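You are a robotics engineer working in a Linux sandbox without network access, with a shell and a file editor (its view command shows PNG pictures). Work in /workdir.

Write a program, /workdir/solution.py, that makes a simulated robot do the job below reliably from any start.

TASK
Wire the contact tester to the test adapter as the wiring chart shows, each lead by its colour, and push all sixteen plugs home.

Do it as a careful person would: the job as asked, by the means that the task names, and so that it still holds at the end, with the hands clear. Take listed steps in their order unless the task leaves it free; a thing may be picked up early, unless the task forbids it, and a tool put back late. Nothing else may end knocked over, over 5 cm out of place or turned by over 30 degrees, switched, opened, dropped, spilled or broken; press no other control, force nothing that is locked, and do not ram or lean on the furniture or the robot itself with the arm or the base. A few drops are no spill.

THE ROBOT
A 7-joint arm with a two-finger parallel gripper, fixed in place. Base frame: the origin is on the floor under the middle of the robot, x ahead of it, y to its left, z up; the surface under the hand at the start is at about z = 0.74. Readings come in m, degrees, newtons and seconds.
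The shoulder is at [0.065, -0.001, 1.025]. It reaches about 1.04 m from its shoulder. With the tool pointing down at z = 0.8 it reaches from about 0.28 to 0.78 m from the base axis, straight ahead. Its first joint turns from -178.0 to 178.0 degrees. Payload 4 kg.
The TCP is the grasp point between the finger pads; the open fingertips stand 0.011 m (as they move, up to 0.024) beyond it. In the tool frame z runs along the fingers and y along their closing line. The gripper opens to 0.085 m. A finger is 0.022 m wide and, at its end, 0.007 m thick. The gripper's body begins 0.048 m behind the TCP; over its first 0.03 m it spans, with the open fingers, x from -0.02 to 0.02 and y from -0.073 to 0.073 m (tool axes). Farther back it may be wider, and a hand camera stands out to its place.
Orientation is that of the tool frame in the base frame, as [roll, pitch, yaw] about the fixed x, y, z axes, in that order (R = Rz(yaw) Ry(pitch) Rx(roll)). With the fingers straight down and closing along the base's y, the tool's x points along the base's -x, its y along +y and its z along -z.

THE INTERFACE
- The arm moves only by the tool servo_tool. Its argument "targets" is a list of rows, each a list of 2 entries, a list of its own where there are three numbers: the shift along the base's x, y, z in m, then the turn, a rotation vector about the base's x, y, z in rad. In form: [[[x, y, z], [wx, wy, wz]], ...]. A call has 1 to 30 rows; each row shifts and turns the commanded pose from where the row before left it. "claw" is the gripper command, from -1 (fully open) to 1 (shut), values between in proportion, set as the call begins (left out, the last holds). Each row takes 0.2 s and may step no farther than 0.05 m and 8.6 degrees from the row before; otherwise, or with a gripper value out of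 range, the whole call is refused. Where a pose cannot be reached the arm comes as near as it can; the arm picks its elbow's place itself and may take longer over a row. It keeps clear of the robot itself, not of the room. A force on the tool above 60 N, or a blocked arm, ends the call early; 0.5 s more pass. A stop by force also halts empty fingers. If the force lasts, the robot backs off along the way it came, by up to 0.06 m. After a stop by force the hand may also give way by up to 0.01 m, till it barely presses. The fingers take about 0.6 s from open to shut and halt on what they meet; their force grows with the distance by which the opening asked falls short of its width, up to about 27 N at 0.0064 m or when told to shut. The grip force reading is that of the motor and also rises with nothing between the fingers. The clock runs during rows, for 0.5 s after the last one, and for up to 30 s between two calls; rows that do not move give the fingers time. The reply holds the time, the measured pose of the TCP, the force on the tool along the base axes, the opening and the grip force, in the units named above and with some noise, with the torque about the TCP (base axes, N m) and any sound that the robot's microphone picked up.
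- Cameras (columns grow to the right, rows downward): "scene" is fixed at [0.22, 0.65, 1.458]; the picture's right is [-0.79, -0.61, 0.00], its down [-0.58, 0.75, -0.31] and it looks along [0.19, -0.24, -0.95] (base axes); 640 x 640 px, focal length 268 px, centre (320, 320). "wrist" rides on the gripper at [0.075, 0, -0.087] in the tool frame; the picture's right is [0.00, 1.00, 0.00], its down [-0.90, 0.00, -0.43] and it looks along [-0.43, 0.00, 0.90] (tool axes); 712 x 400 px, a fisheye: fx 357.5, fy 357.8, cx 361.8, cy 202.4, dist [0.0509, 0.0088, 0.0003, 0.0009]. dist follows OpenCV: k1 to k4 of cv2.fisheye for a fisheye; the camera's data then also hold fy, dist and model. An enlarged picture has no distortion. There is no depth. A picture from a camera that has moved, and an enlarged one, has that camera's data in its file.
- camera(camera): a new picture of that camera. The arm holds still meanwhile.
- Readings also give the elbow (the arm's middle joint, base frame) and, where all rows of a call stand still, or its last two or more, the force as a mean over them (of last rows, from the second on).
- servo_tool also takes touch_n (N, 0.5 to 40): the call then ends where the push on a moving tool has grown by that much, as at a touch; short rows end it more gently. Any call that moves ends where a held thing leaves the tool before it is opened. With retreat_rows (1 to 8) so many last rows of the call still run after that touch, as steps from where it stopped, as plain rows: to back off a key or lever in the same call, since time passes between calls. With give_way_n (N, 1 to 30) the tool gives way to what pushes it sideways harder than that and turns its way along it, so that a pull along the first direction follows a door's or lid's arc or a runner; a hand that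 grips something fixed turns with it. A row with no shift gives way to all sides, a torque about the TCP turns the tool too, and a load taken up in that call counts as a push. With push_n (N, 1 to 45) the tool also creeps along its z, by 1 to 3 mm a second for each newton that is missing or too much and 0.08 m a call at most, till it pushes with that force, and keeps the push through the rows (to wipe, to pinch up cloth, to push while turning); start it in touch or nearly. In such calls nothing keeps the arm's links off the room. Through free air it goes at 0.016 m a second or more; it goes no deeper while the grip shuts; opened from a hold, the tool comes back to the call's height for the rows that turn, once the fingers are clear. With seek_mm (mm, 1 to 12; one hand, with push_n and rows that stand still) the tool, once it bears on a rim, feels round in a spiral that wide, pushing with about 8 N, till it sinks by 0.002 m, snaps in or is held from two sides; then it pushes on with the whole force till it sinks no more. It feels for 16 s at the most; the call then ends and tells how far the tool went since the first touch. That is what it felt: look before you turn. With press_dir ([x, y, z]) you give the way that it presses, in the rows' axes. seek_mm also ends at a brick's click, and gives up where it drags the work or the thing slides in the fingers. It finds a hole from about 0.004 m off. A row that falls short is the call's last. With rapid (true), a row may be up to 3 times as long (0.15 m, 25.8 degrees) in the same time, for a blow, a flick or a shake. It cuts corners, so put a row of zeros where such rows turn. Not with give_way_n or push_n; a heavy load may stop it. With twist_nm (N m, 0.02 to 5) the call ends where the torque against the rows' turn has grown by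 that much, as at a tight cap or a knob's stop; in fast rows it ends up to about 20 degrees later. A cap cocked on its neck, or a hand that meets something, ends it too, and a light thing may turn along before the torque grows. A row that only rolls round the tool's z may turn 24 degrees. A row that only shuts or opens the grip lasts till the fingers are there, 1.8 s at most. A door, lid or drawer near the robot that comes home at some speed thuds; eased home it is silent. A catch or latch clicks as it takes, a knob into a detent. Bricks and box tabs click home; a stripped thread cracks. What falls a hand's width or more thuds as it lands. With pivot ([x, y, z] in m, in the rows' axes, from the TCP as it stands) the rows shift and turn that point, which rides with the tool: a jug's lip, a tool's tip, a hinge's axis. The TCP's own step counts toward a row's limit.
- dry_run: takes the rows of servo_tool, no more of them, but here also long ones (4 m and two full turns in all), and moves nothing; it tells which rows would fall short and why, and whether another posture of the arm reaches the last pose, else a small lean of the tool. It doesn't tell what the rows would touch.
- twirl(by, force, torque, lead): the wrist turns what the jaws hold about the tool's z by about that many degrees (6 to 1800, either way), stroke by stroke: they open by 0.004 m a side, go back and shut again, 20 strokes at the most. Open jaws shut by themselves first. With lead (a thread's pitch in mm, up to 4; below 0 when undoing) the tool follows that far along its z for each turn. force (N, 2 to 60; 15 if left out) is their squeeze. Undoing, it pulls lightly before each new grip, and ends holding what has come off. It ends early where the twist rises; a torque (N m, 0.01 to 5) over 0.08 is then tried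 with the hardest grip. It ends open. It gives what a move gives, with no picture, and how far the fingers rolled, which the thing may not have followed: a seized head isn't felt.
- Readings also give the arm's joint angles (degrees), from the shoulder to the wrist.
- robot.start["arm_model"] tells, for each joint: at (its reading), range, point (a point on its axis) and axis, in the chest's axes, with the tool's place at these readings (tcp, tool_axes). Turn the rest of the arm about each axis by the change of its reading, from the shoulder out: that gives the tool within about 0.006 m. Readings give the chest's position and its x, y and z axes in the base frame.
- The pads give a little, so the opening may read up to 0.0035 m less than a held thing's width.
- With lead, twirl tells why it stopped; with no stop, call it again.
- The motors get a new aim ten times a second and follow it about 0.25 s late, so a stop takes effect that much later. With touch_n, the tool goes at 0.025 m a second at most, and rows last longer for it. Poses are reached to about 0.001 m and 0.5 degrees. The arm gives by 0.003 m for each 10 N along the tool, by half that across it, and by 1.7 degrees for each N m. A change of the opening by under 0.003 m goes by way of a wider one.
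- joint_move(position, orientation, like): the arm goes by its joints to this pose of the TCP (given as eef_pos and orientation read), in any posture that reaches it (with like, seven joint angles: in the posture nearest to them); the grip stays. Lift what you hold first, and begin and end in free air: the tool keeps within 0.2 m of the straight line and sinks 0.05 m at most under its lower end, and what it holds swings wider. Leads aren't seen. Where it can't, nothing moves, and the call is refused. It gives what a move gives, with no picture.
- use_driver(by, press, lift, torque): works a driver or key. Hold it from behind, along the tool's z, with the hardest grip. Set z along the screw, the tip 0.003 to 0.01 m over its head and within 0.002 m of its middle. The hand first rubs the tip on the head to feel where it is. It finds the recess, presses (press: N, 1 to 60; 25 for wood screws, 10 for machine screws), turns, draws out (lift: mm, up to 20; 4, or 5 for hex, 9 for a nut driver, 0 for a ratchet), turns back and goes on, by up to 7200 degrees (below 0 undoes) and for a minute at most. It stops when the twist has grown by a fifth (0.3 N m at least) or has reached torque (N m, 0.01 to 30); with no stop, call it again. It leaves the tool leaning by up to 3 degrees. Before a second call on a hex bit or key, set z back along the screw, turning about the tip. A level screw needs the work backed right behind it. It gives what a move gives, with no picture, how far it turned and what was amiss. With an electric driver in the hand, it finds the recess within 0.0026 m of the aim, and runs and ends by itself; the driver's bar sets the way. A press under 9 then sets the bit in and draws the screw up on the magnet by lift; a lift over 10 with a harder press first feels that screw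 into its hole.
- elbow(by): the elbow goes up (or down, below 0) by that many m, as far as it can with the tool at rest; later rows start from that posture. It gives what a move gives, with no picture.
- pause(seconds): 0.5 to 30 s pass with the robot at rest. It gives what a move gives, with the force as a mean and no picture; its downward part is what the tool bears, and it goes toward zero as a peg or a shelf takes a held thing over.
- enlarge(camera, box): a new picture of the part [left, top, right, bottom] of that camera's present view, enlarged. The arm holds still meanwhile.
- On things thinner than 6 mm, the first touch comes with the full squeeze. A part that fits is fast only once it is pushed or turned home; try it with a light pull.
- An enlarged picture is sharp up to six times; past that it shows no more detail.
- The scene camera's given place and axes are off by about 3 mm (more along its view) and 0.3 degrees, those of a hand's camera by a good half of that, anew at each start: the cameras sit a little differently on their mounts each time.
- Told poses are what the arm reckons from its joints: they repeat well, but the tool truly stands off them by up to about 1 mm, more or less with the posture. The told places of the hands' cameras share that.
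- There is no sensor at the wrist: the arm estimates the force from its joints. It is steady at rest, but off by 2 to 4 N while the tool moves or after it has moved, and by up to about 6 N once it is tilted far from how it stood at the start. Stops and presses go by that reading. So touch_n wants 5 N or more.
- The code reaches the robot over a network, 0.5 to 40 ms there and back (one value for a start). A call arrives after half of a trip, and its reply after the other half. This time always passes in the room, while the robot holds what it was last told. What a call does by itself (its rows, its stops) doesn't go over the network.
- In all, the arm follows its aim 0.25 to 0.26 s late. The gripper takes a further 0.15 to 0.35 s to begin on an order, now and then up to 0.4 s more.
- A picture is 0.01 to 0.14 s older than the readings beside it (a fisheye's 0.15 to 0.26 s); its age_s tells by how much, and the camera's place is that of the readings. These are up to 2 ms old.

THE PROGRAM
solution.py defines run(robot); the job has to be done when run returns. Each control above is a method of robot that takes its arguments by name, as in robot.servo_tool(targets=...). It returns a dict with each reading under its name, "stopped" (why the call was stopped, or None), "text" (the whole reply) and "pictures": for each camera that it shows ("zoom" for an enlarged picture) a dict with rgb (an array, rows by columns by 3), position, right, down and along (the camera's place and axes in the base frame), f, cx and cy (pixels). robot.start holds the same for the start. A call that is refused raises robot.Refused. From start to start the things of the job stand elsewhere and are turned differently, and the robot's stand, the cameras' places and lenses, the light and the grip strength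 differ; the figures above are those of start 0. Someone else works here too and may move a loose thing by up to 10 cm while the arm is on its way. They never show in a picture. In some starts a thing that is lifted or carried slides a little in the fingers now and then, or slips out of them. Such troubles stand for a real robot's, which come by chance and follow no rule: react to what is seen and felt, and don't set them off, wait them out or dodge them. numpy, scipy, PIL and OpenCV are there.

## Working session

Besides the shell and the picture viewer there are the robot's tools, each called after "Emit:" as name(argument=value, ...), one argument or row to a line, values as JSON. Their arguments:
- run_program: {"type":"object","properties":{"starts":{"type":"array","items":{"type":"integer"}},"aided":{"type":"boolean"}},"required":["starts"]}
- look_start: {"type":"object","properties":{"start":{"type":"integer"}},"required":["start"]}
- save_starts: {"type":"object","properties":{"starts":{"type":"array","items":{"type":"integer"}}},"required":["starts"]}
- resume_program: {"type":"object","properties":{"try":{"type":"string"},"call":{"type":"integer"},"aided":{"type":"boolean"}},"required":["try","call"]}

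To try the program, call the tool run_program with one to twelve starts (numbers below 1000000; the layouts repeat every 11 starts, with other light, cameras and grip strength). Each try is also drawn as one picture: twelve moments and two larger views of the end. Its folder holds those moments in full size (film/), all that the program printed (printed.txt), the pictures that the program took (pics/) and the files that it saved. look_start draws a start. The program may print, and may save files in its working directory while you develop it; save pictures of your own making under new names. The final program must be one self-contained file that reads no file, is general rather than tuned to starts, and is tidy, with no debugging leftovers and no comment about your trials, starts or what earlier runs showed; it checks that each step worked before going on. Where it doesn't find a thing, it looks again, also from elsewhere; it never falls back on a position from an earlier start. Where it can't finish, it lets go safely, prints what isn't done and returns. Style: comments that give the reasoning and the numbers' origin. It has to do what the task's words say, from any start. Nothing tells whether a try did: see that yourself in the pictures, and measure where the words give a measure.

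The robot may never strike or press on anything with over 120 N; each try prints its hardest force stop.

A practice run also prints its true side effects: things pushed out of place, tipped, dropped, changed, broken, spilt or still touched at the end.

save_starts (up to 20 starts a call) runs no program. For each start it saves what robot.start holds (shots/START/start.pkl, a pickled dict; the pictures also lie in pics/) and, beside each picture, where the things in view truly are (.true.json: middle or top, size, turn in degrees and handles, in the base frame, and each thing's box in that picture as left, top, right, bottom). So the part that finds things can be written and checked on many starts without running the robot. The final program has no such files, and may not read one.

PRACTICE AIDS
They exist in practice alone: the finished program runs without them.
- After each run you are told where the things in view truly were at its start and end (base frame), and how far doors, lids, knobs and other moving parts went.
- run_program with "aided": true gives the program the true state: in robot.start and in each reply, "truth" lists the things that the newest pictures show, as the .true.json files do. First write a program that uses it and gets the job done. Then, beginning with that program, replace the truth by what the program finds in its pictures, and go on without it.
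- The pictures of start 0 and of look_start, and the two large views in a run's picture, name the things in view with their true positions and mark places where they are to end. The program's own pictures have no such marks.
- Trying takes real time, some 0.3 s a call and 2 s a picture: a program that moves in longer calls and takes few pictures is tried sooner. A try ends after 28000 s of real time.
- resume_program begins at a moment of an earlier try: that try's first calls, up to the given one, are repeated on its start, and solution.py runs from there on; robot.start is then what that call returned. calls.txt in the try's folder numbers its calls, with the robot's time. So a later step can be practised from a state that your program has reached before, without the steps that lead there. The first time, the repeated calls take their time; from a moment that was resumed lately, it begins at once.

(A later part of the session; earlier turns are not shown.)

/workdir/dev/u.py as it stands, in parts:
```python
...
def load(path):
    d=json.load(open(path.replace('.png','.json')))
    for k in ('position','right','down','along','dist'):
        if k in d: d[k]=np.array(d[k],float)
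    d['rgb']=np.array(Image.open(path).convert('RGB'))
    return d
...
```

Emit:
run_program(
  starts=[55,56,57,58,59,60,61,62,63,64,65,72],
  aided=true,
)

```text
start 55: the program ran to its end; ended at 1914 s after 752 calls; force stops 0; side effects: none; picture: runs/030_start55/film.png
truly, at the start (base frame, m): red test lead middle [0.668, 0.055, 0.743]; red test plug middle [0.558, 0.115, 0.746], turned 151.0 degrees; red test plug middle [0.587, 0.146, 0.746], turned 147.0 degrees; blue test lead middle [0.162, 0.629, 0.743]; blue test plug middle [0.249, 0.541, 0.746], turned 146.0 degrees; blue test plug middle [0.273, 0.574, 0.746], turned 144.0 degrees; yellow test lead middle [0.827, 0.231, 0.743]; yellow test plug middle [0.704, 0.245, 0.746], turned 176.0 degrees; yellow test plug middle [0.715, 0.284, 0.746], turned 162.0 degrees; green test lead middle [0.007, 0.512, 0.743]; green test plug middle [0.101, 0.431, 0.746], turned 174.0 degrees; green test plug middle [0.122, 0.465, 0.746], turned 156.0 degrees; white test lead middle [0.216, 0.717, 0.743]; white test plug middle [0.289, 0.617, 0.746], turned 142.0 degrees; white test plug middle [0.317, 0.645, 0.746], turned 132.0 degrees; black test lead middle [0.564, -0.055, 0.742]
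truly, at the end (base frame, m): red test lead middle [0.376, 0.354, 0.861]; red test plug middle [0.288, 0.469, 0.802], turned 35.0 degrees; red test plug middle [0.489, 0.268, 0.802], turned -80.0 degrees; blue test lead middle [0.335, 0.328, 0.841]; blue test plug middle [0.412, 0.251, 0.802], turned -150.0 degrees; blue test plug middle [0.317, 0.439, 0.802], turned -10.0 degrees; yellow test lead middle [0.354, 0.312, 0.839]; yellow test plug middle [0.429, 0.327, 0.802], turned -51.0 degrees; yellow test plug middle [0.347, 0.41, 0.802], turned -46.0 degrees; green test lead middle [0.413, 0.269, 0.851]; green test plug middle [0.472, 0.192, 0.802], turned 115.0 degrees; green test plug middle [0.377, 0.38, 0.802], turned -25.0 degrees; white test lead middle [0.324, 0.326, 0.833]; white test plug middle [0.241, 0.422, 0.802], turned -9.0 degrees; white test plug middle [0.459, 0.298, 0.802], turned 65.0 degrees; black test lead middle [0.334, 0.284, 0.84]
All sixteen plugs are home.

start 56: the program ran to its end; ended at 1903 s after 761 calls; force stops 0; side effects: none; picture: runs/030_start56/film.png
truly, at the start (base frame, m): red test lead middle [0.719, -0.014, 0.744]; red test plug middle [0.652, 0.09, 0.746], turned -164.0 degrees; red test plug middle [0.689, 0.107, 0.746], turned 155.0 degrees; blue test lead middle [0.273, 0.61, 0.743]; blue test plug middle [0.343, 0.508, 0.746], turned 136.0 degrees; blue test plug middle [0.372, 0.536, 0.746], turned 133.0 degrees; yellow test lead middle [0.88, 0.135, 0.743]; yellow test plug middle [0.797, 0.227, 0.746], turned 134.0 degrees; yellow test plug middle [0.831, 0.249, 0.746], turned 120.0 degrees; green test lead middle [0.136, 0.559, 0.743]; green test plug middle [0.189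, 0.447, 0.746], turned 130.0 degrees; green test plug middle [0.222, 0.47, 0.746], turned 120.0 degrees; white test lead middle [0.342, 0.727, 0.743]; white test plug middle [0.382, 0.61, 0.746], turned 124.0 degrees; white test plug middle [0.417, 0.629, 0.746], turned 114.0 degrees; black test lead middle [0.699, -0.077, 0.744]
truly, at the end (base frame, m): red test lead middle [0.482, 0.328, 0.864]; red test plug middle [0.595, 0.233, 0.802], turned 100.0 degrees; red test plug middle [0.394, 0.434, 0.802], turned -150.0 degrees; blue test lead middle [0.422, 0.283, 0.836]; blue test plug middle [0.424, 0.404, 0.802], turned -9.0 degrees; blue test plug middle [0.518, 0.216, 0.802], turned 25.0 degrees; yellow test lead middle [0.454, 0.275, 0.835]; yellow test plug middle [0.535, 0.292, 0.802], turned -51.0 degrees; yellow test plug middle [0.453, 0.374, 0.802], turned -45.0 degrees; green test lead middle [0.522, 0.269, 0.83]; green test plug middle [0.578, 0.156, 0.802], turned -65.0 degrees; green test plug middle [0.483, 0.344, 0.802], turned -25.0 degrees; white test lead middle [0.461, 0.36, 0.822]; white test plug middle [0.347, 0.387, 0.802], turned -58.0 degrees; white test plug middle [0.565, 0.262, 0.802], turned 64.0 degrees; black test lead middle [0.433, 0.245, 0.843]
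All sixteen plugs are home.

start 57: the program ran to its end; ended at 33 s after 15 calls; force stops 0; side effects: none; picture: runs/030_start57/film.png
truly, at the start (base frame, m): red test lead middle [0.674, 0.025, 0.743]; red test plug middle [0.57, 0.093, 0.746], turned 141.0 degrees; red test plug middle [0.597, 0.122, 0.746], turned 133.0 degrees; blue test lead middle [0.217, 0.637, 0.743]; blue test plug middle [0.267, 0.524, 0.746], turned 125.0 degrees; blue test plug middle [0.301, 0.546, 0.746], turned 122.0 degrees; yellow test lead middle [0.842, 0.17, 0.743]; yellow test plug middle [0.74, 0.241, 0.746], turned 148.0 degrees; green test lead middle [0.06, 0.534, 0.743]; green test plug middle [0.124, 0.427, 0.746], turned 136.0 degrees; green test plug middle [0.155, 0.453, 0.746], turned 126.0 degrees; white test lead middle [0.276, 0.714, 0.743]; white test plug middle [0.335, 0.605, 0.746], turned 134.0 degrees; white test plug middle [0.367, 0.63, 0.746], turned 124.0 degrees; black test lead middle [0.594, -0.035, 0.743]; black test plug middle [0.491, 0.033, 0.746], turned 143.0 degrees
truly, at the end (base frame, m): red test lead middle [0.674, 0.025, 0.743]; red test plug middle [0.57, 0.093, 0.746], turned 141.0 degrees; red test plug middle [0.597, 0.122, 0.746], turned 133.0 degrees; blue test lead middle [0.217, 0.637, 0.743]; blue test plug middle [0.267, 0.524, 0.746], turned 125.0 degrees; blue test plug middle [0.301, 0.546, 0.746], turned 122.0 degrees; yellow test lead middle [0.842, 0.17, 0.743]; yellow test plug middle [0.74, 0.241, 0.746], turned 148.0 degrees; green test lead middle [0.06, 0.534, 0.743]; green test plug middle [0.124, 0.427, 0.746], turned 136.0 degrees; green test plug middle [0.155, 0.453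, 0.746], turned 126.0 degrees; white test lead middle [0.276, 0.714, 0.743]; white test plug middle [0.335, 0.605, 0.746], turned 134.0 degrees; white test plug middle [0.367, 0.63, 0.746], turned 124.0 degrees; black test lead middle [0.594, -0.035, 0.743]; black test plug middle [0.491, 0.033, 0.746], turned 143.0 degrees
Stopped: the tester and the adapter weren't found
Not done: sockets 1, 2, 3, 4, 5, 6, 7, 8, A, B, C, D, E, F, G, H

start 58: the program ran to its end; ended at 2049 s after 817 calls; force stops 0; side effects: none; picture: runs/030_start58/film.png
truly, at the start (base frame, m): red test lead middle [0.602, 0.007, 0.743]; red test plug middle [0.513, 0.096, 0.746], turned 133.0 degrees; red test plug middle [0.548, 0.116, 0.746], turned 122.0 degrees; blue test lead middle [0.123, 0.595, 0.743]; blue test plug middle [0.208, 0.505, 0.746], turned 144.0 degrees; blue test plug middle [0.232, 0.537, 0.746], turned 142.0 degrees; yellow test lead middle [0.708, 0.103, 0.743]; yellow test plug middle [0.635, 0.203, 0.746], turned 127.0 degrees; yellow test plug middle [0.671, 0.221, 0.746], turned 116.0 degrees; green test lead middle [0.02, 0.488, 0.743]; green test plug middle [0.103, 0.396, 0.746], turned 147.0 degrees; green test plug middle [0.128, 0.427, 0.746], turned 137.0 degrees; white test lead middle [0.148, 0.664, 0.743]; white test plug middle [0.257, 0.606, 0.746], turned 167.0 degrees; white test plug middle [0.27, 0.643, 0.746], turned 157.0 degrees; black test lead middle [0.527, -0.031, 0.743]
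truly, at the end (base frame, m): red test lead middle [0.338, 0.316, 0.854]; red test plug middle [0.252, 0.434, 0.802], turned 41.0 degrees; red test plug middle [0.453, 0.233, 0.802], turned -80.0 degrees; blue test lead middle [0.304, 0.29, 0.838]; blue test plug middle [0.377, 0.216, 0.802], turned -141.0 degrees; blue test plug middle [0.282, 0.404, 0.802], turned -10.0 degrees; yellow test lead middle [0.317, 0.283, 0.827]; yellow test plug middle [0.394, 0.292, 0.802], turned -50.0 degrees; yellow test plug middle [0.312, 0.374, 0.802], turned -45.0 degrees; green test lead middle [0.397, 0.281, 0.829]; green test plug middle [0.436, 0.156, 0.802], turned -66.0 degrees; green test plug middle [0.342, 0.344, 0.802], turned 155.0 degrees; white test lead middle [0.315, 0.355, 0.839]; white test plug middle [0.206, 0.387, 0.802], turned -7.0 degrees; white test plug middle [0.423, 0.262, 0.802], turned 63.0 degrees; black test lead middle [0.298, 0.25, 0.83]
All sixteen plugs are home.

start 59: the program ran to its end; ended at 1899 s after 779 calls; force stops 1, the hardest at 60 N; side effects: none; picture: runs/030_start59/film.png
truly, at the start (base frame, m): red test lead middle [0.772, 0.053, 0.744]; red test plug middle [0.659, 0.092, 0.746], turned 148.0 degrees; red test plug middle [0.672, 0.131, 0.746], turned 163.0 degrees; blue test lead middle [0.243, 0.679, 0.743]; blue test plug middle [0.293, 0.566, 0.746], turned 124.0 degrees; blue test plug middle [0.326, 0.588, 0.746], turned 122.0 degrees; yellow test lead middle [0.819, 0.161, 0.743]; yellow test plug middle [0.734, 0.251, 0.746], turned 135.0 degrees; yellow test plug middle [0.767, 0.273, 0.746], turned 123.0 degrees; green test lead middle [0.114, 0.592, 0.743]; green test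 plug middle [0.149, 0.473, 0.746], turned 122.0 degrees; green test plug middle [0.185, 0.49, 0.746], turned 112.0 degrees; white test lead middle [0.3, 0.762, 0.743]; white test plug middle [0.356, 0.652, 0.746], turned 132.0 degrees; white test plug middle [0.388, 0.675, 0.746], turned 122.0 degrees; black test lead middle [0.638, -0.025, 0.743]
truly, at the end (base frame, m): red test lead middle [0.439, 0.35, 0.858]; red test plug middle [0.358, 0.469, 0.802], turned 35.0 degrees; red test plug middle [0.559, 0.268, 0.802], turned 10.0 degrees; blue test lead middle [0.387, 0.323, 0.836]; blue test plug middle [0.388, 0.439, 0.802], turned -10.0 degrees; blue test plug middle [0.483, 0.251, 0.802], turned 25.0 degrees; yellow test lead middle [0.425, 0.319, 0.821]; yellow test plug middle [0.5, 0.328, 0.802], turned -46.0 degrees; yellow test plug middle [0.418, 0.41, 0.802], turned -45.0 degrees; green test lead middle [0.493, 0.265, 0.836]; green test plug middle [0.542, 0.192, 0.802], turned 115.0 degrees; green test plug middle [0.448, 0.38, 0.802], turned -25.0 degrees; white test lead middle [0.38, 0.351, 0.848]; white test plug middle [0.312, 0.422, 0.802], turned -10.0 degrees; white test plug middle [0.53, 0.298, 0.802], turned 155.0 degrees; black test lead middle [0.417, 0.294, 0.833]
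All sixteen plugs are home.

start 60: the program ran to its end; ended at 1925 s after 784 calls; force stops 0; side effects: none; picture: runs/030_start60/film.png
truly, at the start (base frame, m): red test lead middle [0.772, 0.045, 0.743]; red test plug middle [0.685, 0.132, 0.746], turned -167.0 degrees; red test plug middle [0.715, 0.156, 0.746], turned -171.0 degrees; blue test lead middle [0.258, 0.66, 0.743]; blue test plug middle [0.344, 0.572, 0.746], turned 145.0 degrees; blue test plug middle [0.368, 0.604, 0.746], turned 143.0 degrees; yellow test lead middle [0.965, 0.219, 0.743]; yellow test plug middle [0.864, 0.29, 0.746], turned 147.0 degrees; yellow test plug middle [0.892, 0.319, 0.746], turned 133.0 degrees; green test lead middle [0.163, 0.491, 0.742]; green test plug middle [0.265, 0.421, 0.746], turned -136.0 degrees; green test plug middle [0.282, 0.457, 0.746], turned -149.0 degrees; white test lead middle [0.362, 0.731, 0.743]; white test plug middle [0.457, 0.651, 0.746], turned 156.0 degrees; white test plug middle [0.477, 0.686, 0.746], turned 146.0 degrees; black test lead middle [0.736, 0.006, 0.743]
truly, at the end (base frame, m): red test lead middle [0.507, 0.351, 0.855]; red test plug middle [0.429, 0.469, 0.802], turned 40.0 degrees; red test plug middle [0.63, 0.268, 0.802], turned -20.0 degrees; blue test lead middle [0.457, 0.323, 0.832]; blue test plug middle [0.459, 0.439, 0.802], turned -15.0 degrees; blue test plug middle [0.554, 0.251, 0.802], turned 25.0 degrees; yellow test lead middle [0.487, 0.313, 0.833]; yellow test plug middle [0.571, 0.328, 0.802], turned -51.0 degrees; yellow test plug middle [0.488, 0.409, 0.802], turned -45.0 degrees; green test lead middle [0.558, 0.264, 0.836]; green test plug middle [0.613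, 0.192, 0.802], turned 115.0 degrees; green test plug middle [0.518, 0.38, 0.802], turned -25.0 degrees; white test lead middle [0.499, 0.401, 0.822]; white test plug middle [0.382, 0.422, 0.802], turned -78.0 degrees; white test plug middle [0.6, 0.298, 0.802], turned 38.0 degrees; black test lead middle [0.476, 0.293, 0.837]
All sixteen plugs are home.

start 61: the program ran to its end; ended at 32 s after 15 calls; force stops 0; side effects: none; picture: runs/030_start61/film.png
truly, at the start (base frame, m): red test lead middle [0.88, 0.028, 0.744]; red test plug middle [0.76, 0.057, 0.746], turned 83.0 degrees; red test plug middle [0.774, 0.092, 0.746], turned 89.0 degrees; blue test lead middle [0.352, 0.604, 0.743]; blue test plug middle [0.419, 0.499, 0.746], turned 129.0 degrees; blue test plug middle [0.449, 0.526, 0.746], turned 128.0 degrees; yellow test lead middle [0.935, 0.117, 0.743]; yellow test plug middle [0.854, 0.207, 0.746], turned -140.0 degrees; yellow test plug middle [0.885, 0.233, 0.746], turned 158.0 degrees; green test lead middle [0.2, 0.456, 0.742]; green test plug middle [0.302, 0.386, 0.746], turned -147.0 degrees; green test plug middle [0.319, 0.423, 0.746], turned -155.0 degrees; white test lead middle [0.344, 0.688, 0.743]; white test plug middle [0.436, 0.604, 0.746], turned 145.0 degrees; white test plug middle [0.457, 0.638, 0.746], turned 147.0 degrees; black test lead middle [0.77, -0.071, 0.743]
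truly, at the end (base frame, m): red test lead middle [0.88, 0.028, 0.744]; red test plug middle [0.76, 0.057, 0.746], turned 83.0 degrees; red test plug middle [0.774, 0.092, 0.746], turned 89.0 degrees; blue test lead middle [0.352, 0.604, 0.743]; blue test plug middle [0.419, 0.499, 0.746], turned 129.0 degrees; blue test plug middle [0.449, 0.526, 0.746], turned 128.0 degrees; yellow test lead middle [0.935, 0.117, 0.743]; yellow test plug middle [0.854, 0.207, 0.746], turned -140.0 degrees; yellow test plug middle [0.885, 0.233, 0.746], turned 158.0 degrees; green test lead middle [0.2, 0.456, 0.742]; green test plug middle [0.302, 0.386, 0.746], turned -147.0 degrees; green test plug middle [0.319, 0.423, 0.746], turned -155.0 degrees; white test lead middle [0.344, 0.688, 0.743]; white test plug middle [0.436, 0.604, 0.746], turned 145.0 degrees; white test plug middle [0.457, 0.638, 0.746], turned 147.0 degrees; black test lead middle [0.77, -0.071, 0.743]
Stopped: the tester and the adapter weren't found
Not done: sockets 1, 2, 3, 4, 5, 6, 7, 8, A, B, C, D, E, F, G, H

start 62: the program ran to its end; ended at 2946 s after 1316 calls; force stops 0; side effects: none; picture: runs/030_start62/film.png
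truly, at the start (base frame, m): red test lead middle [0.697, -0.047, 0.743]; red test plug middle [0.588, 0.011, 0.746], turned 143.0 degrees; red test plug middle [0.611, 0.044, 0.746], turned 129.0 degrees; blue test lead middle [0.218, 0.55, 0.743]; blue test plug middle [0.27, 0.437, 0.746], turned 126.0 degrees; blue test plug middle [0.303, 0.46, 0.746], turned 123.0 degrees; yellow test lead middle [0.771, 0.026, 0.743]; yellow test plug middle [0.7, 0.126, 0.746], turned 119.0 degrees; yellow test plug middle [0.732, 0.144, 0.746], turned 114.0 degrees; green test lead middle [0.096, 0.421, 0.743]; green test plug middle [0.165, 0.318, 0.746], turned 139.0 degrees; green test plug middle [0.194, 0.345, 0.746], turned 129.0 degrees; white test lead middle [0.243, 0.627, 0.743]; white test plug middle [0.319, 0.529, 0.746], turned 143.0 degrees; white test plug middle [0.346, 0.559, 0.746], turned 133.0 degrees; black test lead middle [0.607, -0.1, 0.743]
truly, at the end (base frame, m): red test lead middle [0.409, 0.252, 0.835]; red test plug middle [0.323, 0.363, 0.802], turned 37.0 degrees; red test plug middle [0.524, 0.162, 0.802], turned -78.0 degrees; blue test lead middle [0.379, 0.228, 0.814]; blue test plug middle [0.448, 0.145, 0.802], turned -157.0 degrees; blue test plug middle [0.353, 0.333, 0.802], turned -16.0 degrees; yellow test lead middle [0.4, 0.218, 0.832]; yellow test plug middle [0.465, 0.221, 0.802], turned -61.0 degrees; yellow test plug middle [0.382, 0.303, 0.802], turned 99.0 degrees; green test lead middle [0.416, 0.157, 0.82]; green test plug middle [0.412, 0.274, 0.802], turned -113.0 degrees; green test plug middle [0.507, 0.086, 0.802], turned -155.0 degrees; white test lead middle [0.39, 0.259, 0.82]; white test plug middle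 [0.276, 0.316, 0.802], turned -16.0 degrees; white test plug middle [0.494, 0.192, 0.802], turned 64.0 degrees; black test lead middle [0.37, 0.179, 0.824]
All sixteen plugs are home.

start 63: the program ran to its end; ended at 1904 s after 769 calls; force stops 0; side effects: none; picture: runs/030_start63/film.png
truly, at the start (base frame, m): red test lead middle [0.818, -0.028, 0.743]; red test plug middle [0.715, 0.042, 0.746], turned 140.0 degrees; red test plug middle [0.743, 0.071, 0.746], turned 132.0 degrees; blue test lead middle [0.323, 0.58, 0.743]; blue test plug middle [0.377, 0.469, 0.746], turned 127.0 degrees; blue test plug middle [0.41, 0.492, 0.746], turned 124.0 degrees; yellow test lead middle [0.911, 0.066, 0.743]; yellow test plug middle [0.818, 0.148, 0.746], turned 141.0 degrees; yellow test plug middle [0.849, 0.174, 0.746], turned 127.0 degrees; green test lead middle [0.164, 0.432, 0.743]; green test plug middle [0.258, 0.351, 0.746], turned 164.0 degrees; green test plug middle [0.279, 0.386, 0.746], turned 147.0 degrees; white test lead middle [0.387, 0.675, 0.743]; white test plug middle [0.442, 0.564, 0.746], turned 132.0 degrees; white test plug middle [0.475, 0.587, 0.746], turned 122.0 degrees; black test lead middle [0.696, -0.094, 0.743]
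truly, at the end (base frame, m): red test lead middle [0.496, 0.269, 0.851]; red test plug middle [0.63, 0.197, 0.802], turned -86.0 degrees; red test plug middle [0.429, 0.398, 0.802], turned -142.0 degrees; blue test lead middle [0.474, 0.256, 0.835]; blue test plug middle [0.554, 0.18, 0.802], turned -155.0 degrees; blue test plug middle [0.459, 0.368, 0.802], turned -10.0 degrees; yellow test lead middle [0.498, 0.238, 0.831]; yellow test plug middle [0.571, 0.257, 0.802], turned -46.0 degrees; yellow test plug middle [0.489, 0.339, 0.802], turned -45.0 degrees; green test lead middle [0.558, 0.197, 0.836]; green test plug middle [0.613, 0.121, 0.802], turned 115.0 degrees; green test plug middle [0.518, 0.309, 0.802], turned -25.0 degrees; white test lead middle [0.495, 0.319, 0.819]; white test plug middle [0.383, 0.351, 0.802], turned -73.0 degrees; white test plug middle [0.6, 0.227, 0.802], turned 64.0 degrees; black test lead middle [0.466, 0.215, 0.827]
All sixteen plugs are home.

start 64: the program ran to its end; ended at 1956 s after 791 calls; force stops 0; side effects: none; picture: runs/030_start64/film.png
truly, at the start (base frame, m): red test lead middle [0.667, -0.017, 0.743]; red test plug middle [0.562, 0.05, 0.746], turned 142.0 degrees; red test plug middle [0.589, 0.079, 0.746], turned 133.0 degrees; blue test lead middle [0.157, 0.568, 0.743]; blue test plug middle [0.239, 0.475, 0.746], turned 142.0 degrees; blue test plug middle [0.264, 0.506, 0.746], turned 140.0 degrees; yellow test lead middle [0.772, 0.101, 0.743]; yellow test plug middle [0.685, 0.19, 0.746], turned 137.0 degrees; yellow test plug middle [0.718, 0.213, 0.746], turned 123.0 degrees; green test lead middle [0.012, 0.478, 0.743]; green test plug middle [0.081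, 0.374, 0.746], turned 139.0 degrees; green test plug middle [0.11, 0.402, 0.746], turned 129.0 degrees; white test lead middle [0.206, 0.653, 0.743]; white test plug middle [0.286, 0.557, 0.746], turned 145.0 degrees; white test plug middle [0.312, 0.588, 0.746], turned 135.0 degrees; black test lead middle [0.544, -0.091, 0.743]
truly, at the end (base frame, m): red test lead middle [0.379, 0.288, 0.855]; red test plug middle [0.288, 0.398, 0.802], turned 30.0 degrees; red test plug middle [0.489, 0.197, 0.802], turned -80.0 degrees; blue test lead middle [0.34, 0.258, 0.836]; blue test plug middle [0.412, 0.18, 0.802], turned -156.0 degrees; blue test plug middle [0.317, 0.368, 0.802], turned -10.0 degrees; yellow test lead middle [0.356, 0.241, 0.831]; yellow test plug middle [0.429, 0.257, 0.802], turned -50.0 degrees; yellow test plug middle [0.347, 0.339, 0.802], turned -45.0 degrees; green test lead middle [0.388, 0.191, 0.855]; green test plug middle [0.472, 0.121, 0.802], turned 115.0 degrees; green test plug middle [0.377, 0.309, 0.802], turned -25.0 degrees; white test lead middle [0.353, 0.32, 0.83]; white test plug middle [0.241, 0.351, 0.802], turned -10.0 degrees; white test plug middle [0.459, 0.227, 0.802], turned 65.0 degrees; black test lead middle [0.333, 0.213, 0.838]
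All sixteen plugs are home.

start 65: the program ran to its end; ended at 1906 s after 788 calls; force stops 1, the hardest at 60 N; side effects: none; picture: runs/030_start65/film.png
truly, at the start (base frame, m): red test lead middle [0.738, 0.087, 0.743]; red test plug middle [0.639, 0.161, 0.746], turned -54.0 degrees; red test plug middle [0.666, 0.188, 0.746], turned 137.0 degrees; blue test lead middle [0.253, 0.738, 0.743]; blue test plug middle [0.302, 0.627, 0.746], turned 62.0 degrees; blue test plug middle [0.338, 0.646, 0.746], turned 54.0 degrees; yellow test lead middle [0.874, 0.239, 0.743]; yellow test plug middle [0.759, 0.285, 0.746], turned 161.0 degrees; yellow test plug middle [0.779, 0.319, 0.746], turned 147.0 degrees; green test lead middle [0.128, 0.634, 0.743]; green test plug middle [0.172, 0.518, 0.746], turned 126.0 degrees; green test plug middle [0.207, 0.539, 0.746], turned 116.0 degrees; white test lead middle [0.26, 0.76, 0.745]; white test plug middle [0.371, 0.702, 0.746], turned 9.0 degrees; white test plug middle [0.381, 0.74, 0.746], turned 47.0 degrees; black test lead middle [0.705, 0.069, 0.743]
truly, at the end (base frame, m): red test lead middle [0.439, 0.42, 0.845]; red test plug middle [0.358, 0.539, 0.802], turned 50.0 degrees; red test plug middle [0.559, 0.339, 0.802], turned 51.0 degrees; blue test lead middle [0.382, 0.391, 0.825]; blue test plug middle [0.388, 0.51, 0.802], turned -44.0 degrees; blue test plug middle [0.483, 0.322, 0.802], turned -65.0 degrees; yellow test lead middle [0.419, 0.387, 0.82]; yellow test plug middle [0.5, 0.398, 0.802], turned -46.0 degrees; yellow test plug middle [0.418, 0.48, 0.802], turned -44.0 degrees; green test lead middle [0.496, 0.38, 0.837]; green test plug middle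 [0.542, 0.262, 0.802], turned -66.0 degrees; green test plug middle [0.448, 0.451, 0.802], turned -25.0 degrees; white test lead middle [0.411, 0.423, 0.831]; white test plug middle [0.529, 0.369, 0.802], turned -25.0 degrees; white test plug middle [0.312, 0.493, 0.802], turned 105.0 degrees; black test lead middle [0.412, 0.364, 0.838]
All sixteen plugs are home.

start 72: the program ran to its end; ended at 3228 s after 1604 calls; force stops 0; side effects: none; picture: runs/030_start72/film.png
truly, at the start (base frame, m): red test lead middle [0.88, 0.028, 0.744]; red test plug middle [0.76, 0.057, 0.746], turned 83.0 degrees; red test plug middle [0.774, 0.092, 0.746], turned 89.0 degrees; blue test lead middle [0.352, 0.604, 0.743]; blue test plug middle [0.419, 0.499, 0.746], turned 129.0 degrees; blue test plug middle [0.449, 0.526, 0.746], turned 128.0 degrees; yellow test lead middle [0.935, 0.117, 0.743]; yellow test plug middle [0.854, 0.207, 0.746], turned -140.0 degrees; yellow test plug middle [0.885, 0.233, 0.746], turned 158.0 degrees; green test lead middle [0.2, 0.456, 0.742]; green test plug middle [0.302, 0.386, 0.746], turned -147.0 degrees; green test plug middle [0.319, 0.423, 0.746], turned -155.0 degrees; white test lead middle [0.344, 0.688, 0.743]; white test plug middle [0.436, 0.604, 0.746], turned 145.0 degrees; white test plug middle [0.457, 0.638, 0.746], turned 147.0 degrees; black test lead middle [0.77, -0.071, 0.743]
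truly, at the end (base frame, m): red test lead middle [0.545, 0.312, 0.842]; red test plug middle [0.665, 0.233, 0.802], turned -41.0 degrees; red test plug middle [0.464, 0.433, 0.802], turned 133.0 degrees; blue test lead middle [0.493, 0.29, 0.826]; blue test plug middle [0.494, 0.404, 0.802], turned -14.0 degrees; blue test plug middle [0.589, 0.216, 0.802], turned 25.0 degrees; yellow test lead middle [0.571, 0.353, 0.825]; yellow test plug middle [0.524, 0.374, 0.802], turned 155.0 degrees; yellow test plug middle [0.606, 0.292, 0.802], turned -150.0 degrees; green test lead middle [0.615, 0.263, 0.829]; green test plug middle [0.648, 0.156, 0.802], turned -65.0 degrees; green test plug middle [0.554, 0.344, 0.802], turned -65.0 degrees; white test lead middle [0.506, 0.368, 0.828]; white test plug middle [0.501, 0.454, 0.801], turned -131.0 degrees; white test plug middle [0.636, 0.262, 0.806], turned 104.0 degrees; black test lead middle [0.568, 0.299, 0.828]
Not done: sockets 5, B
The white lead: no white plug can be taken
```

```bash
cd /workdir && for s in 57 61; do cat runs/030_start$s/log.txt; cat runs/030_start$s/calls.txt | cut -c1-150; ls runs/030_start$s/pics; done; for s in 55 56 58 59 60 62 63 64 65 72; do grep "calib" runs/030_start$s/log.txt; done
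```

```text
[0 0/0] wall 23:12:52
[1 5/7] SHORT [ 0.3394 -0.197   0.3284] [ 0.3095 -0.1683  0.3167] [142.4 -64.7  51.1  95.9  54.4 117.2 175.3]
[5 16/19] SHORT [ 0.3402 -0.1986  0.329 ] [ 0.3095 -0.1683  0.3167] [142.3 -64.5  51.4  95.7  54.2 117.4 175.3]
[9 27/30] SHORT [ 0.3385 -0.1969  0.3284] [ 0.3095 -0.1683  0.3167] [142.6 -64.7  51.2  95.8  54.3 117.4 175.5]
1 5.3 s servo_tool
2 6.1 s elbow
3 8.6 s servo_tool
4 11.1 s elbow
5 11.1 s camera
6 16.2 s servo_tool
7 17.0 s elbow
8 19.5 s servo_tool
9 21.9 s elbow
10 21.9 s camera
11 26.8 s servo_tool
12 27.6 s elbow
13 30.1 s servo_tool
14 32.6 s elbow
15 32.6 s camera
000_scene.json
000_scene.png
000_wrist.json
000_wrist.png
007_scene.json
007_scene.png
014_scene.json
014_scene.png
020_scene.json
020_scene.png
[0 0/0] wall 23:14:02
[1 5/7] SHORT [ 0.2729 -0.2712  0.3028] [ 0.2528 -0.2207  0.2951] [143.2 -68.3  55.6  91.8  61.6 117.5 175.3]
[5 16/27] SHORT [ 0.2728 -0.2714  0.3023] [ 0.2528 -0.2207  0.2951] [143.2 -68.4  55.5  92.   61.6 117.6 175.4]
[9 26/42] SHORT [ 0.2737 -0.2708  0.3031] [ 0.2528 -0.2207  0.2951] [143.  -68.3  55.4  91.9  61.7 117.4 175.6]
1 5.0 s servo_tool
2 5.8 s elbow
3 8.1 s servo_tool
4 10.4 s elbow
5 10.4 s camera
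6 15.7 s servo_tool
7 16.5 s elbow
8 18.8 s servo_tool
9 21.2 s elbow
10 21.2 s camera
11 26.4 s servo_tool
12 27.3 s elbow
13 29.6 s servo_tool
14 31.9 s elbow
15 31.9 s camera
000_scene.json
000_scene.png
000_wrist.json
000_wrist.png
006_scene.json
006_scene.png
013_scene.json
013_scene.png
020_scene.json
020_scene.png
[8 12/20] calib 40 0.1594 [0.2882 0.4694 0.7405] -45.1276 [ 0.1716 -0.4928  0.2843]
[7 12/17] calib 43 0.0827 [0.3931 0.4338 0.7403] -44.7986 [ 0.0694 -0.5424  0.2844]
[6 11/20] calib 40 0.0887 [0.2521 0.4334 0.7406] -44.909 [ 0.1698 -0.4425  0.2841]
[6 10/19] calib 43 0.0826 [0.358  0.4682 0.7404] -44.8246 [ 0.1185 -0.5421  0.2844]
[8 13/21] calib 43 0.1117 [0.4291 0.4689 0.7405] -44.9036 [ 0.0694 -0.5927  0.2843]
[7 11/21] calib 43 0.1495 [0.323  0.3624 0.7406] -45.0998 [ 0.0711 -0.442   0.2841]
[8 13/21] calib 44 0.1372 [0.4291 0.3982 0.7406] -44.9434 [ 0.0201 -0.5426  0.2844]
[6 11/19] calib 43 0.1271 [0.2877 0.3981 0.7404] -45.0417 [ 0.1207 -0.4424  0.2844]
[8 13/19] calib 43 0.1075 [0.3584 0.5382 0.7401] -44.9844 [ 0.1695 -0.5915  0.2846]
[7 12/23] calib 43 0.1656 [0.464  0.4338 0.7401] -45.0444 [ 0.0214 -0.5925  0.2847]
```

```bash
cd /workdir && cat dev/lib.py; ls shots | tr '\n' ' '; grep -n "find_panel" dev/*.py | head; cat runs/030_start57/pics/000_scene.json | head -30; cat runs/030_start57/pics/000_wrist.json | head -30
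```

```text
import glob, pickle, json, os, sys
_src=''.join(open(f).read() for f in sorted(glob.glob('/workdir/src/[1-8]*.py')))
open('/tmp/_all.py','w').write(_src)
exec(compile(_src,'/tmp/_all.py','exec'))
from u import mont, Image
np.set_printoptions(precision=4,suppress=True,linewidth=180,legacy='1.25')
def log(*a): pass
def dump(*a): pass
def views(run,only=None):
    "dict call number -> View of a try"
    run=glob.glob('/workdir/runs/*'+run)[0]
    fs=sorted(glob.glob(run+'/pics/*_zoom.json'),key=lambda f:int(os.path.basename(f).split('_')[0])); J=[json.load(open(f)) for f in fs]
    out={};k=0
    with open(run+'/views.pkl','rb') as f:
        while True:
            try: d=pickle.load(f)
            except EOFError: break
            pb=d['origin']+d['frame']@d['place']
            while not (abs(J[k]['f']-d['f'])<.06 and abs(J[k]['cx']-d['cx'])<.06 and abs(J[k]['cy']-d['cy'])<.06 and norm(pb-J[k]['position'])<0.012): k+=1
            if only is None or d['n'] in only:
                d['rgb']=np.array(Image.open(fs[k][:-4]+'png').convert('RGB'))
                v=View(d,d['place'],d['axes']);v.tool=d['tool'];v.opening=d['opening'];v.d=d;v.n=d['n'];out[d['n']]=v
            k+=1
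    return out
0 1 10 11 12 13 14 15 16 17 18 19 2 28 3 32 39 4 5 6 7 8 9 dev/e10.py:3:    arm.origin,arm.frame=find_panel(robot.start['pictures']['scene'])
dev/e5.py:3:    arm.origin, arm.frame = find_panel(robot.start['pictures']['scene'])
{"position": [0.4, 0.5, 1.458], "right": [-0.9966, -0.0823, 0.0], "down": [-0.0771, 0.9345, -0.3475], "along": [0.0286, -0.3463, -0.9377], "f": 214.5, "cx": 320.0, "cy": 320.0, "age_s": 0.13}{"position": [0.347, -0.0204, 1.1798], "right": [0.0018, 1.0, -0.0], "down": [0.9017, -0.0015, 0.4324], "along": [0.4324, -0.0008, -0.9017], "f": 357.5, "cx": 361.8, "cy": 202.4, "fy": 357.8, "dist": [0.0509, 0.0088, 0.0003, 0.0009], "model": "fisheye", "age_s": 0.216}
```

Emit:
save_starts(
  starts=[57,61],
)

```text
shots/57: start.pkl, pics/000_scene.true.json, pics/000_wrist.true.json
shots/61: start.pkl, pics/000_scene.true.json, pics/000_wrist.true.json
```

View /workdir/runs/030_start57/film.png

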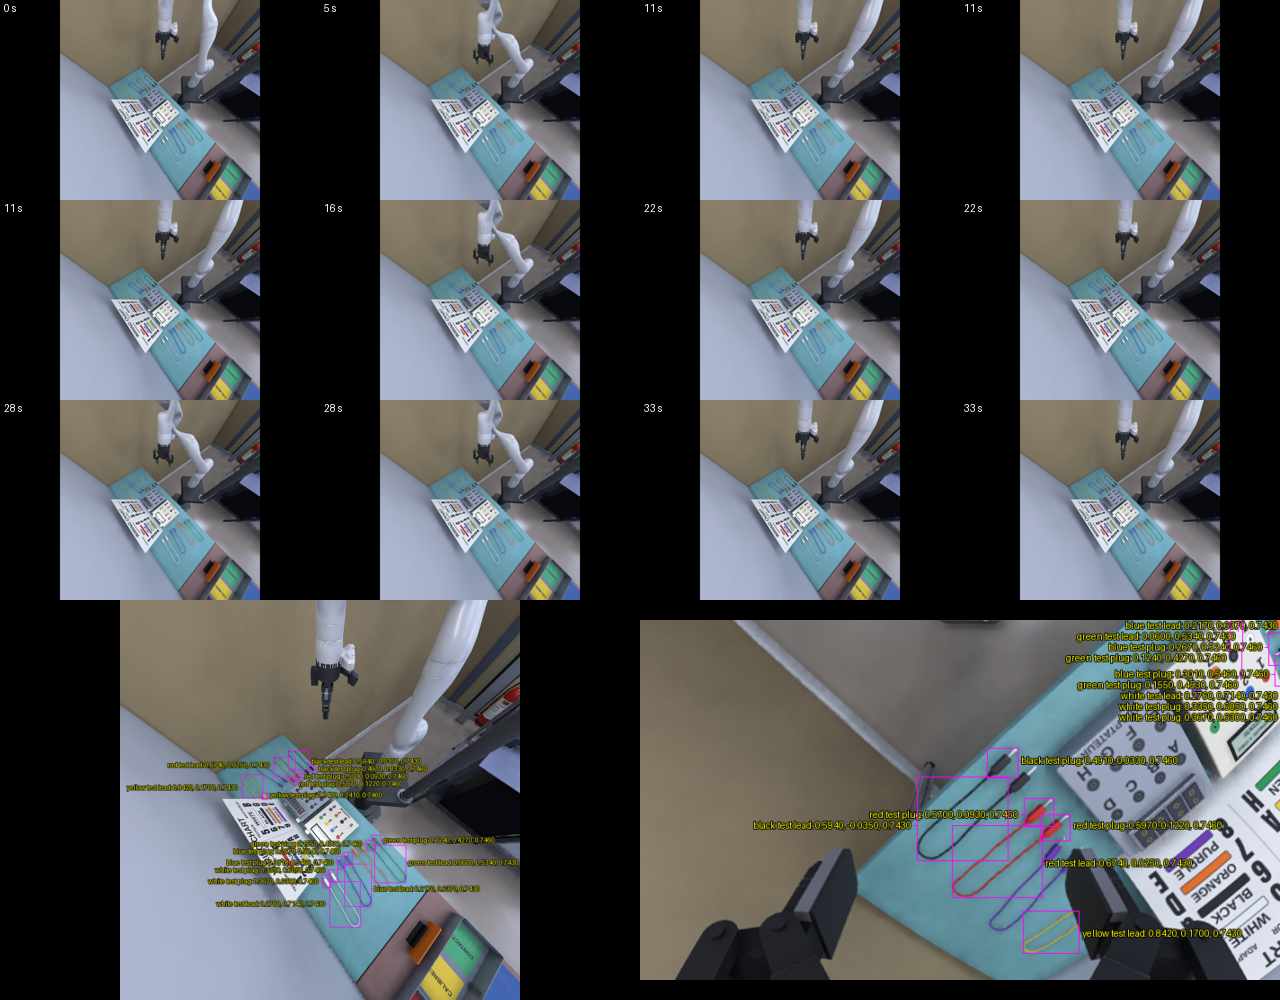

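```bash
cd /workdir/dev && cat > t30.py <<'EOF'
from lib import *
for s in sorted(map(int,os.listdir('../shots'))):
    d=pickle.load(open(f'../shots/{s}/start.pkl','rb'))
    print(s,s%11,np.round(d['eef_pos'],3),np.round(d['orientation']),d['joint angles'],np.round(d['elbow'],2))
d=pickle.load(open(f'../shots/57/start.pkl','rb'))
print(d['arm_model'])
EOF
python3 t30.py
```

```text
0 0 [0.234 0.396 1.086] [-180.    0. -180.] [75.0, 16.4, 12.5, 79.8, -3.5, 84.1, 117.3] [0.1  0.12 1.43]
1 1 [0.25  0.282 1.106] [-180.    0.  180.] [55.4, 3.6, -0.4, 91.7, 0.0, 84.7, 124.2] [0.08 0.02 1.45]
2 2 [0.54  0.056 1.005] [-180.    0.  180.] [-24.0, 35.5, -54.1, 79.6, 28.6, 79.2, 149.7] [ 0.28 -0.1   1.37]
3 3 [0.323 0.38  1.058] [-180.   -0.  180.] [55.1, 21.2, -0.1, 78.0, 0.0, 80.9, 124.8] [0.15 0.12 1.42]
4 4 [0.409 0.188 1.02 ] [ 180.    0. -180.] [-0.1, 17.5, -37.4, 94.5, 11.0, 71.8, 140.6] [ 0.18 -0.01  1.43]
5 5 [0.204 0.316 1.103] [-180.    0. -180.] [65.1, 4.7, -0.2, 91.0, 0.0, 84.4, 114.7] [0.08 0.03 1.44]
6 6 [0.324 0.327 1.018] [180.   0. 180.] [50.9, 16.8, 0.2, 91.7, -0.1, 71.3, 129.1] [0.14 0.09 1.43]
7 7 [0.218 0.426 1.02 ] [-180.    0.  180.] [68.8, 21.3, -1.0, 84.9, 0.4, 73.8, 110.1] [0.12 0.14 1.42]
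8 8 [0.358 0.288 1.051] [ 180.   -0. -180.] [39.8, 15.2, -5.2, 87.9, 1.3, 77.0, 135.0] [0.15 0.07 1.43]
9 9 [0.056 0.372 1.075] [-180.    0.  180.] [90.2, 8.6, -0.4, 91.7, 0.1, 79.7, 89.4] [0.06 0.06 1.44]
10 10 [0.114 0.358 1.103] [-180.    0. -180.] [79.9, 6.8, -1.5, 88.7, 0.3, 84.6, 98.5] [0.07 0.05 1.44]
11 0 [0.351 0.281 1.079] [-180.    0. -180.] [38.1, 13.1, -7.4, 85.5, 1.7, 81.4, 134.5] [0.14 0.05 1.44]
12 1 [0.26  0.346 1.035] [-180.    0. -180.] [59.5, 13.5, -0.5, 92.9, 0.2, 73.6, 120.3] [0.12 0.08 1.43]
13 2 [0.165 0.429 1.035] [ 180.    0. -180.] [76.7, 19.0, 1.0, 85.4, -0.4, 75.6, 104.3] [0.1  0.13 1.42]
14 3 [0.458 0.045 1.083] [180.   0. 180.] [-42.2, 38.4, -91.5, 84.3, 38.6, 95.4, 134.6] [ 0.24 -0.18  1.36]
15 4 [0.061 0.456 1.015] [180.  -0. 180.] [88.0, 21.6, -2.4, 85.3, 0.9, 73.0, 89.4] [0.07 0.16 1.42]
16 5 [0.332 0.279 1.044] [ 180.    0. -180.] [40.3, 12.1, -6.4, 93.3, 1.4, 74.6, 133.1] [0.13 0.05 1.44]
17 6 [ 0.538 -0.036  1.026] [-180.    0. -180.] [17.6, 26.3, 35.0, 80.0, -15.1, 78.4, -162.2] [0.24 0.05 1.4 ]
18 7 [0.179 0.424 1.039] [-180.    0.  180.] [74.6, 18.7, 0.5, 85.2, -0.2, 76.1, 105.9] [0.1  0.13 1.42]
19 8 [0.166 0.438 1.027] [-180.    0.  180.] [76.1, 20.6, -0.1, 84.5, 0.1, 75.0, 103.7] [0.1  0.14 1.42]
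28 6 [0.239 0.364 0.998] [-180.    0. -180.] [61.8, 16.1, -2.4, 96.7, 0.8, 67.3, 115.6] [0.12 0.1  1.43]
32 10 [0.05  0.457 1.058] [ 180.    0. -180.] [93.0, 20.3, 2.8, 79.3, -0.9, 80.3, 89.8] [0.06 0.15 1.42]
39 6 [0.491 0.02  1.082] [180.   0. 180.] [-37.2, 29.3, -66.7, 78.9, 26.7, 88.8, 152.8] [ 0.21 -0.13  1.39]
57 2 [ 0.423 -0.022  1.093] [180.   0. 180.] [116.7, -37.7, 76.3, 91.9, 36.8, 96.7, 141.3] [ 0.18 -0.22  1.36]
61 6 [ 0.439 -0.027  1.056] [180.   0. 180.] [119.4, -42.3, 78.7, 95.1, 41.4, 93.6, 138.7] [ 0.21 -0.24  1.34]
{'at': [116.65, -37.74, 76.33, 91.88, 36.84, 96.72, 141.26], 'range': [[-175.0, 175.0], [-126.0, 126.0], [-175.0, 175.0], [2.0, 145.0], [-175.0, 175.0], [-117.0, 117.0], [-175.0, 175.0]], 'point': [[0.06, 0.0, -0.1284], [0.0648, 0.0024, 0.0], [0.1283, -0.1098, 0.1664], [0.1825, -0.2212, 0.3365], [0.3405, -0.0882, 0.365], [0.4225, -0.0223, 0.3776], [0.4227, -0.0221, 0.2101]], 'axis': [[0.0, 0.0, 1.0], [-0.8938, -0.4486, 0.0], [-0.2745, 0.547, -0.7908], [-0.5559, 0.5808, 0.5947], [-0.7752, -0.6205, -0.1186], [-0.6249, 0.7807, -0.0007], [-0.0017, -0.0004, 1.0]], 'slides': [False, False, False, False, False, False, False], 'tcp': [0.4229, -0.022, 0.0681], 'tool_axes': [[-1.0, 0.0013, -0.0017], [0.0013, 1.0, 0.0004], [0.0017, 0.0004, -1.0]]}
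```

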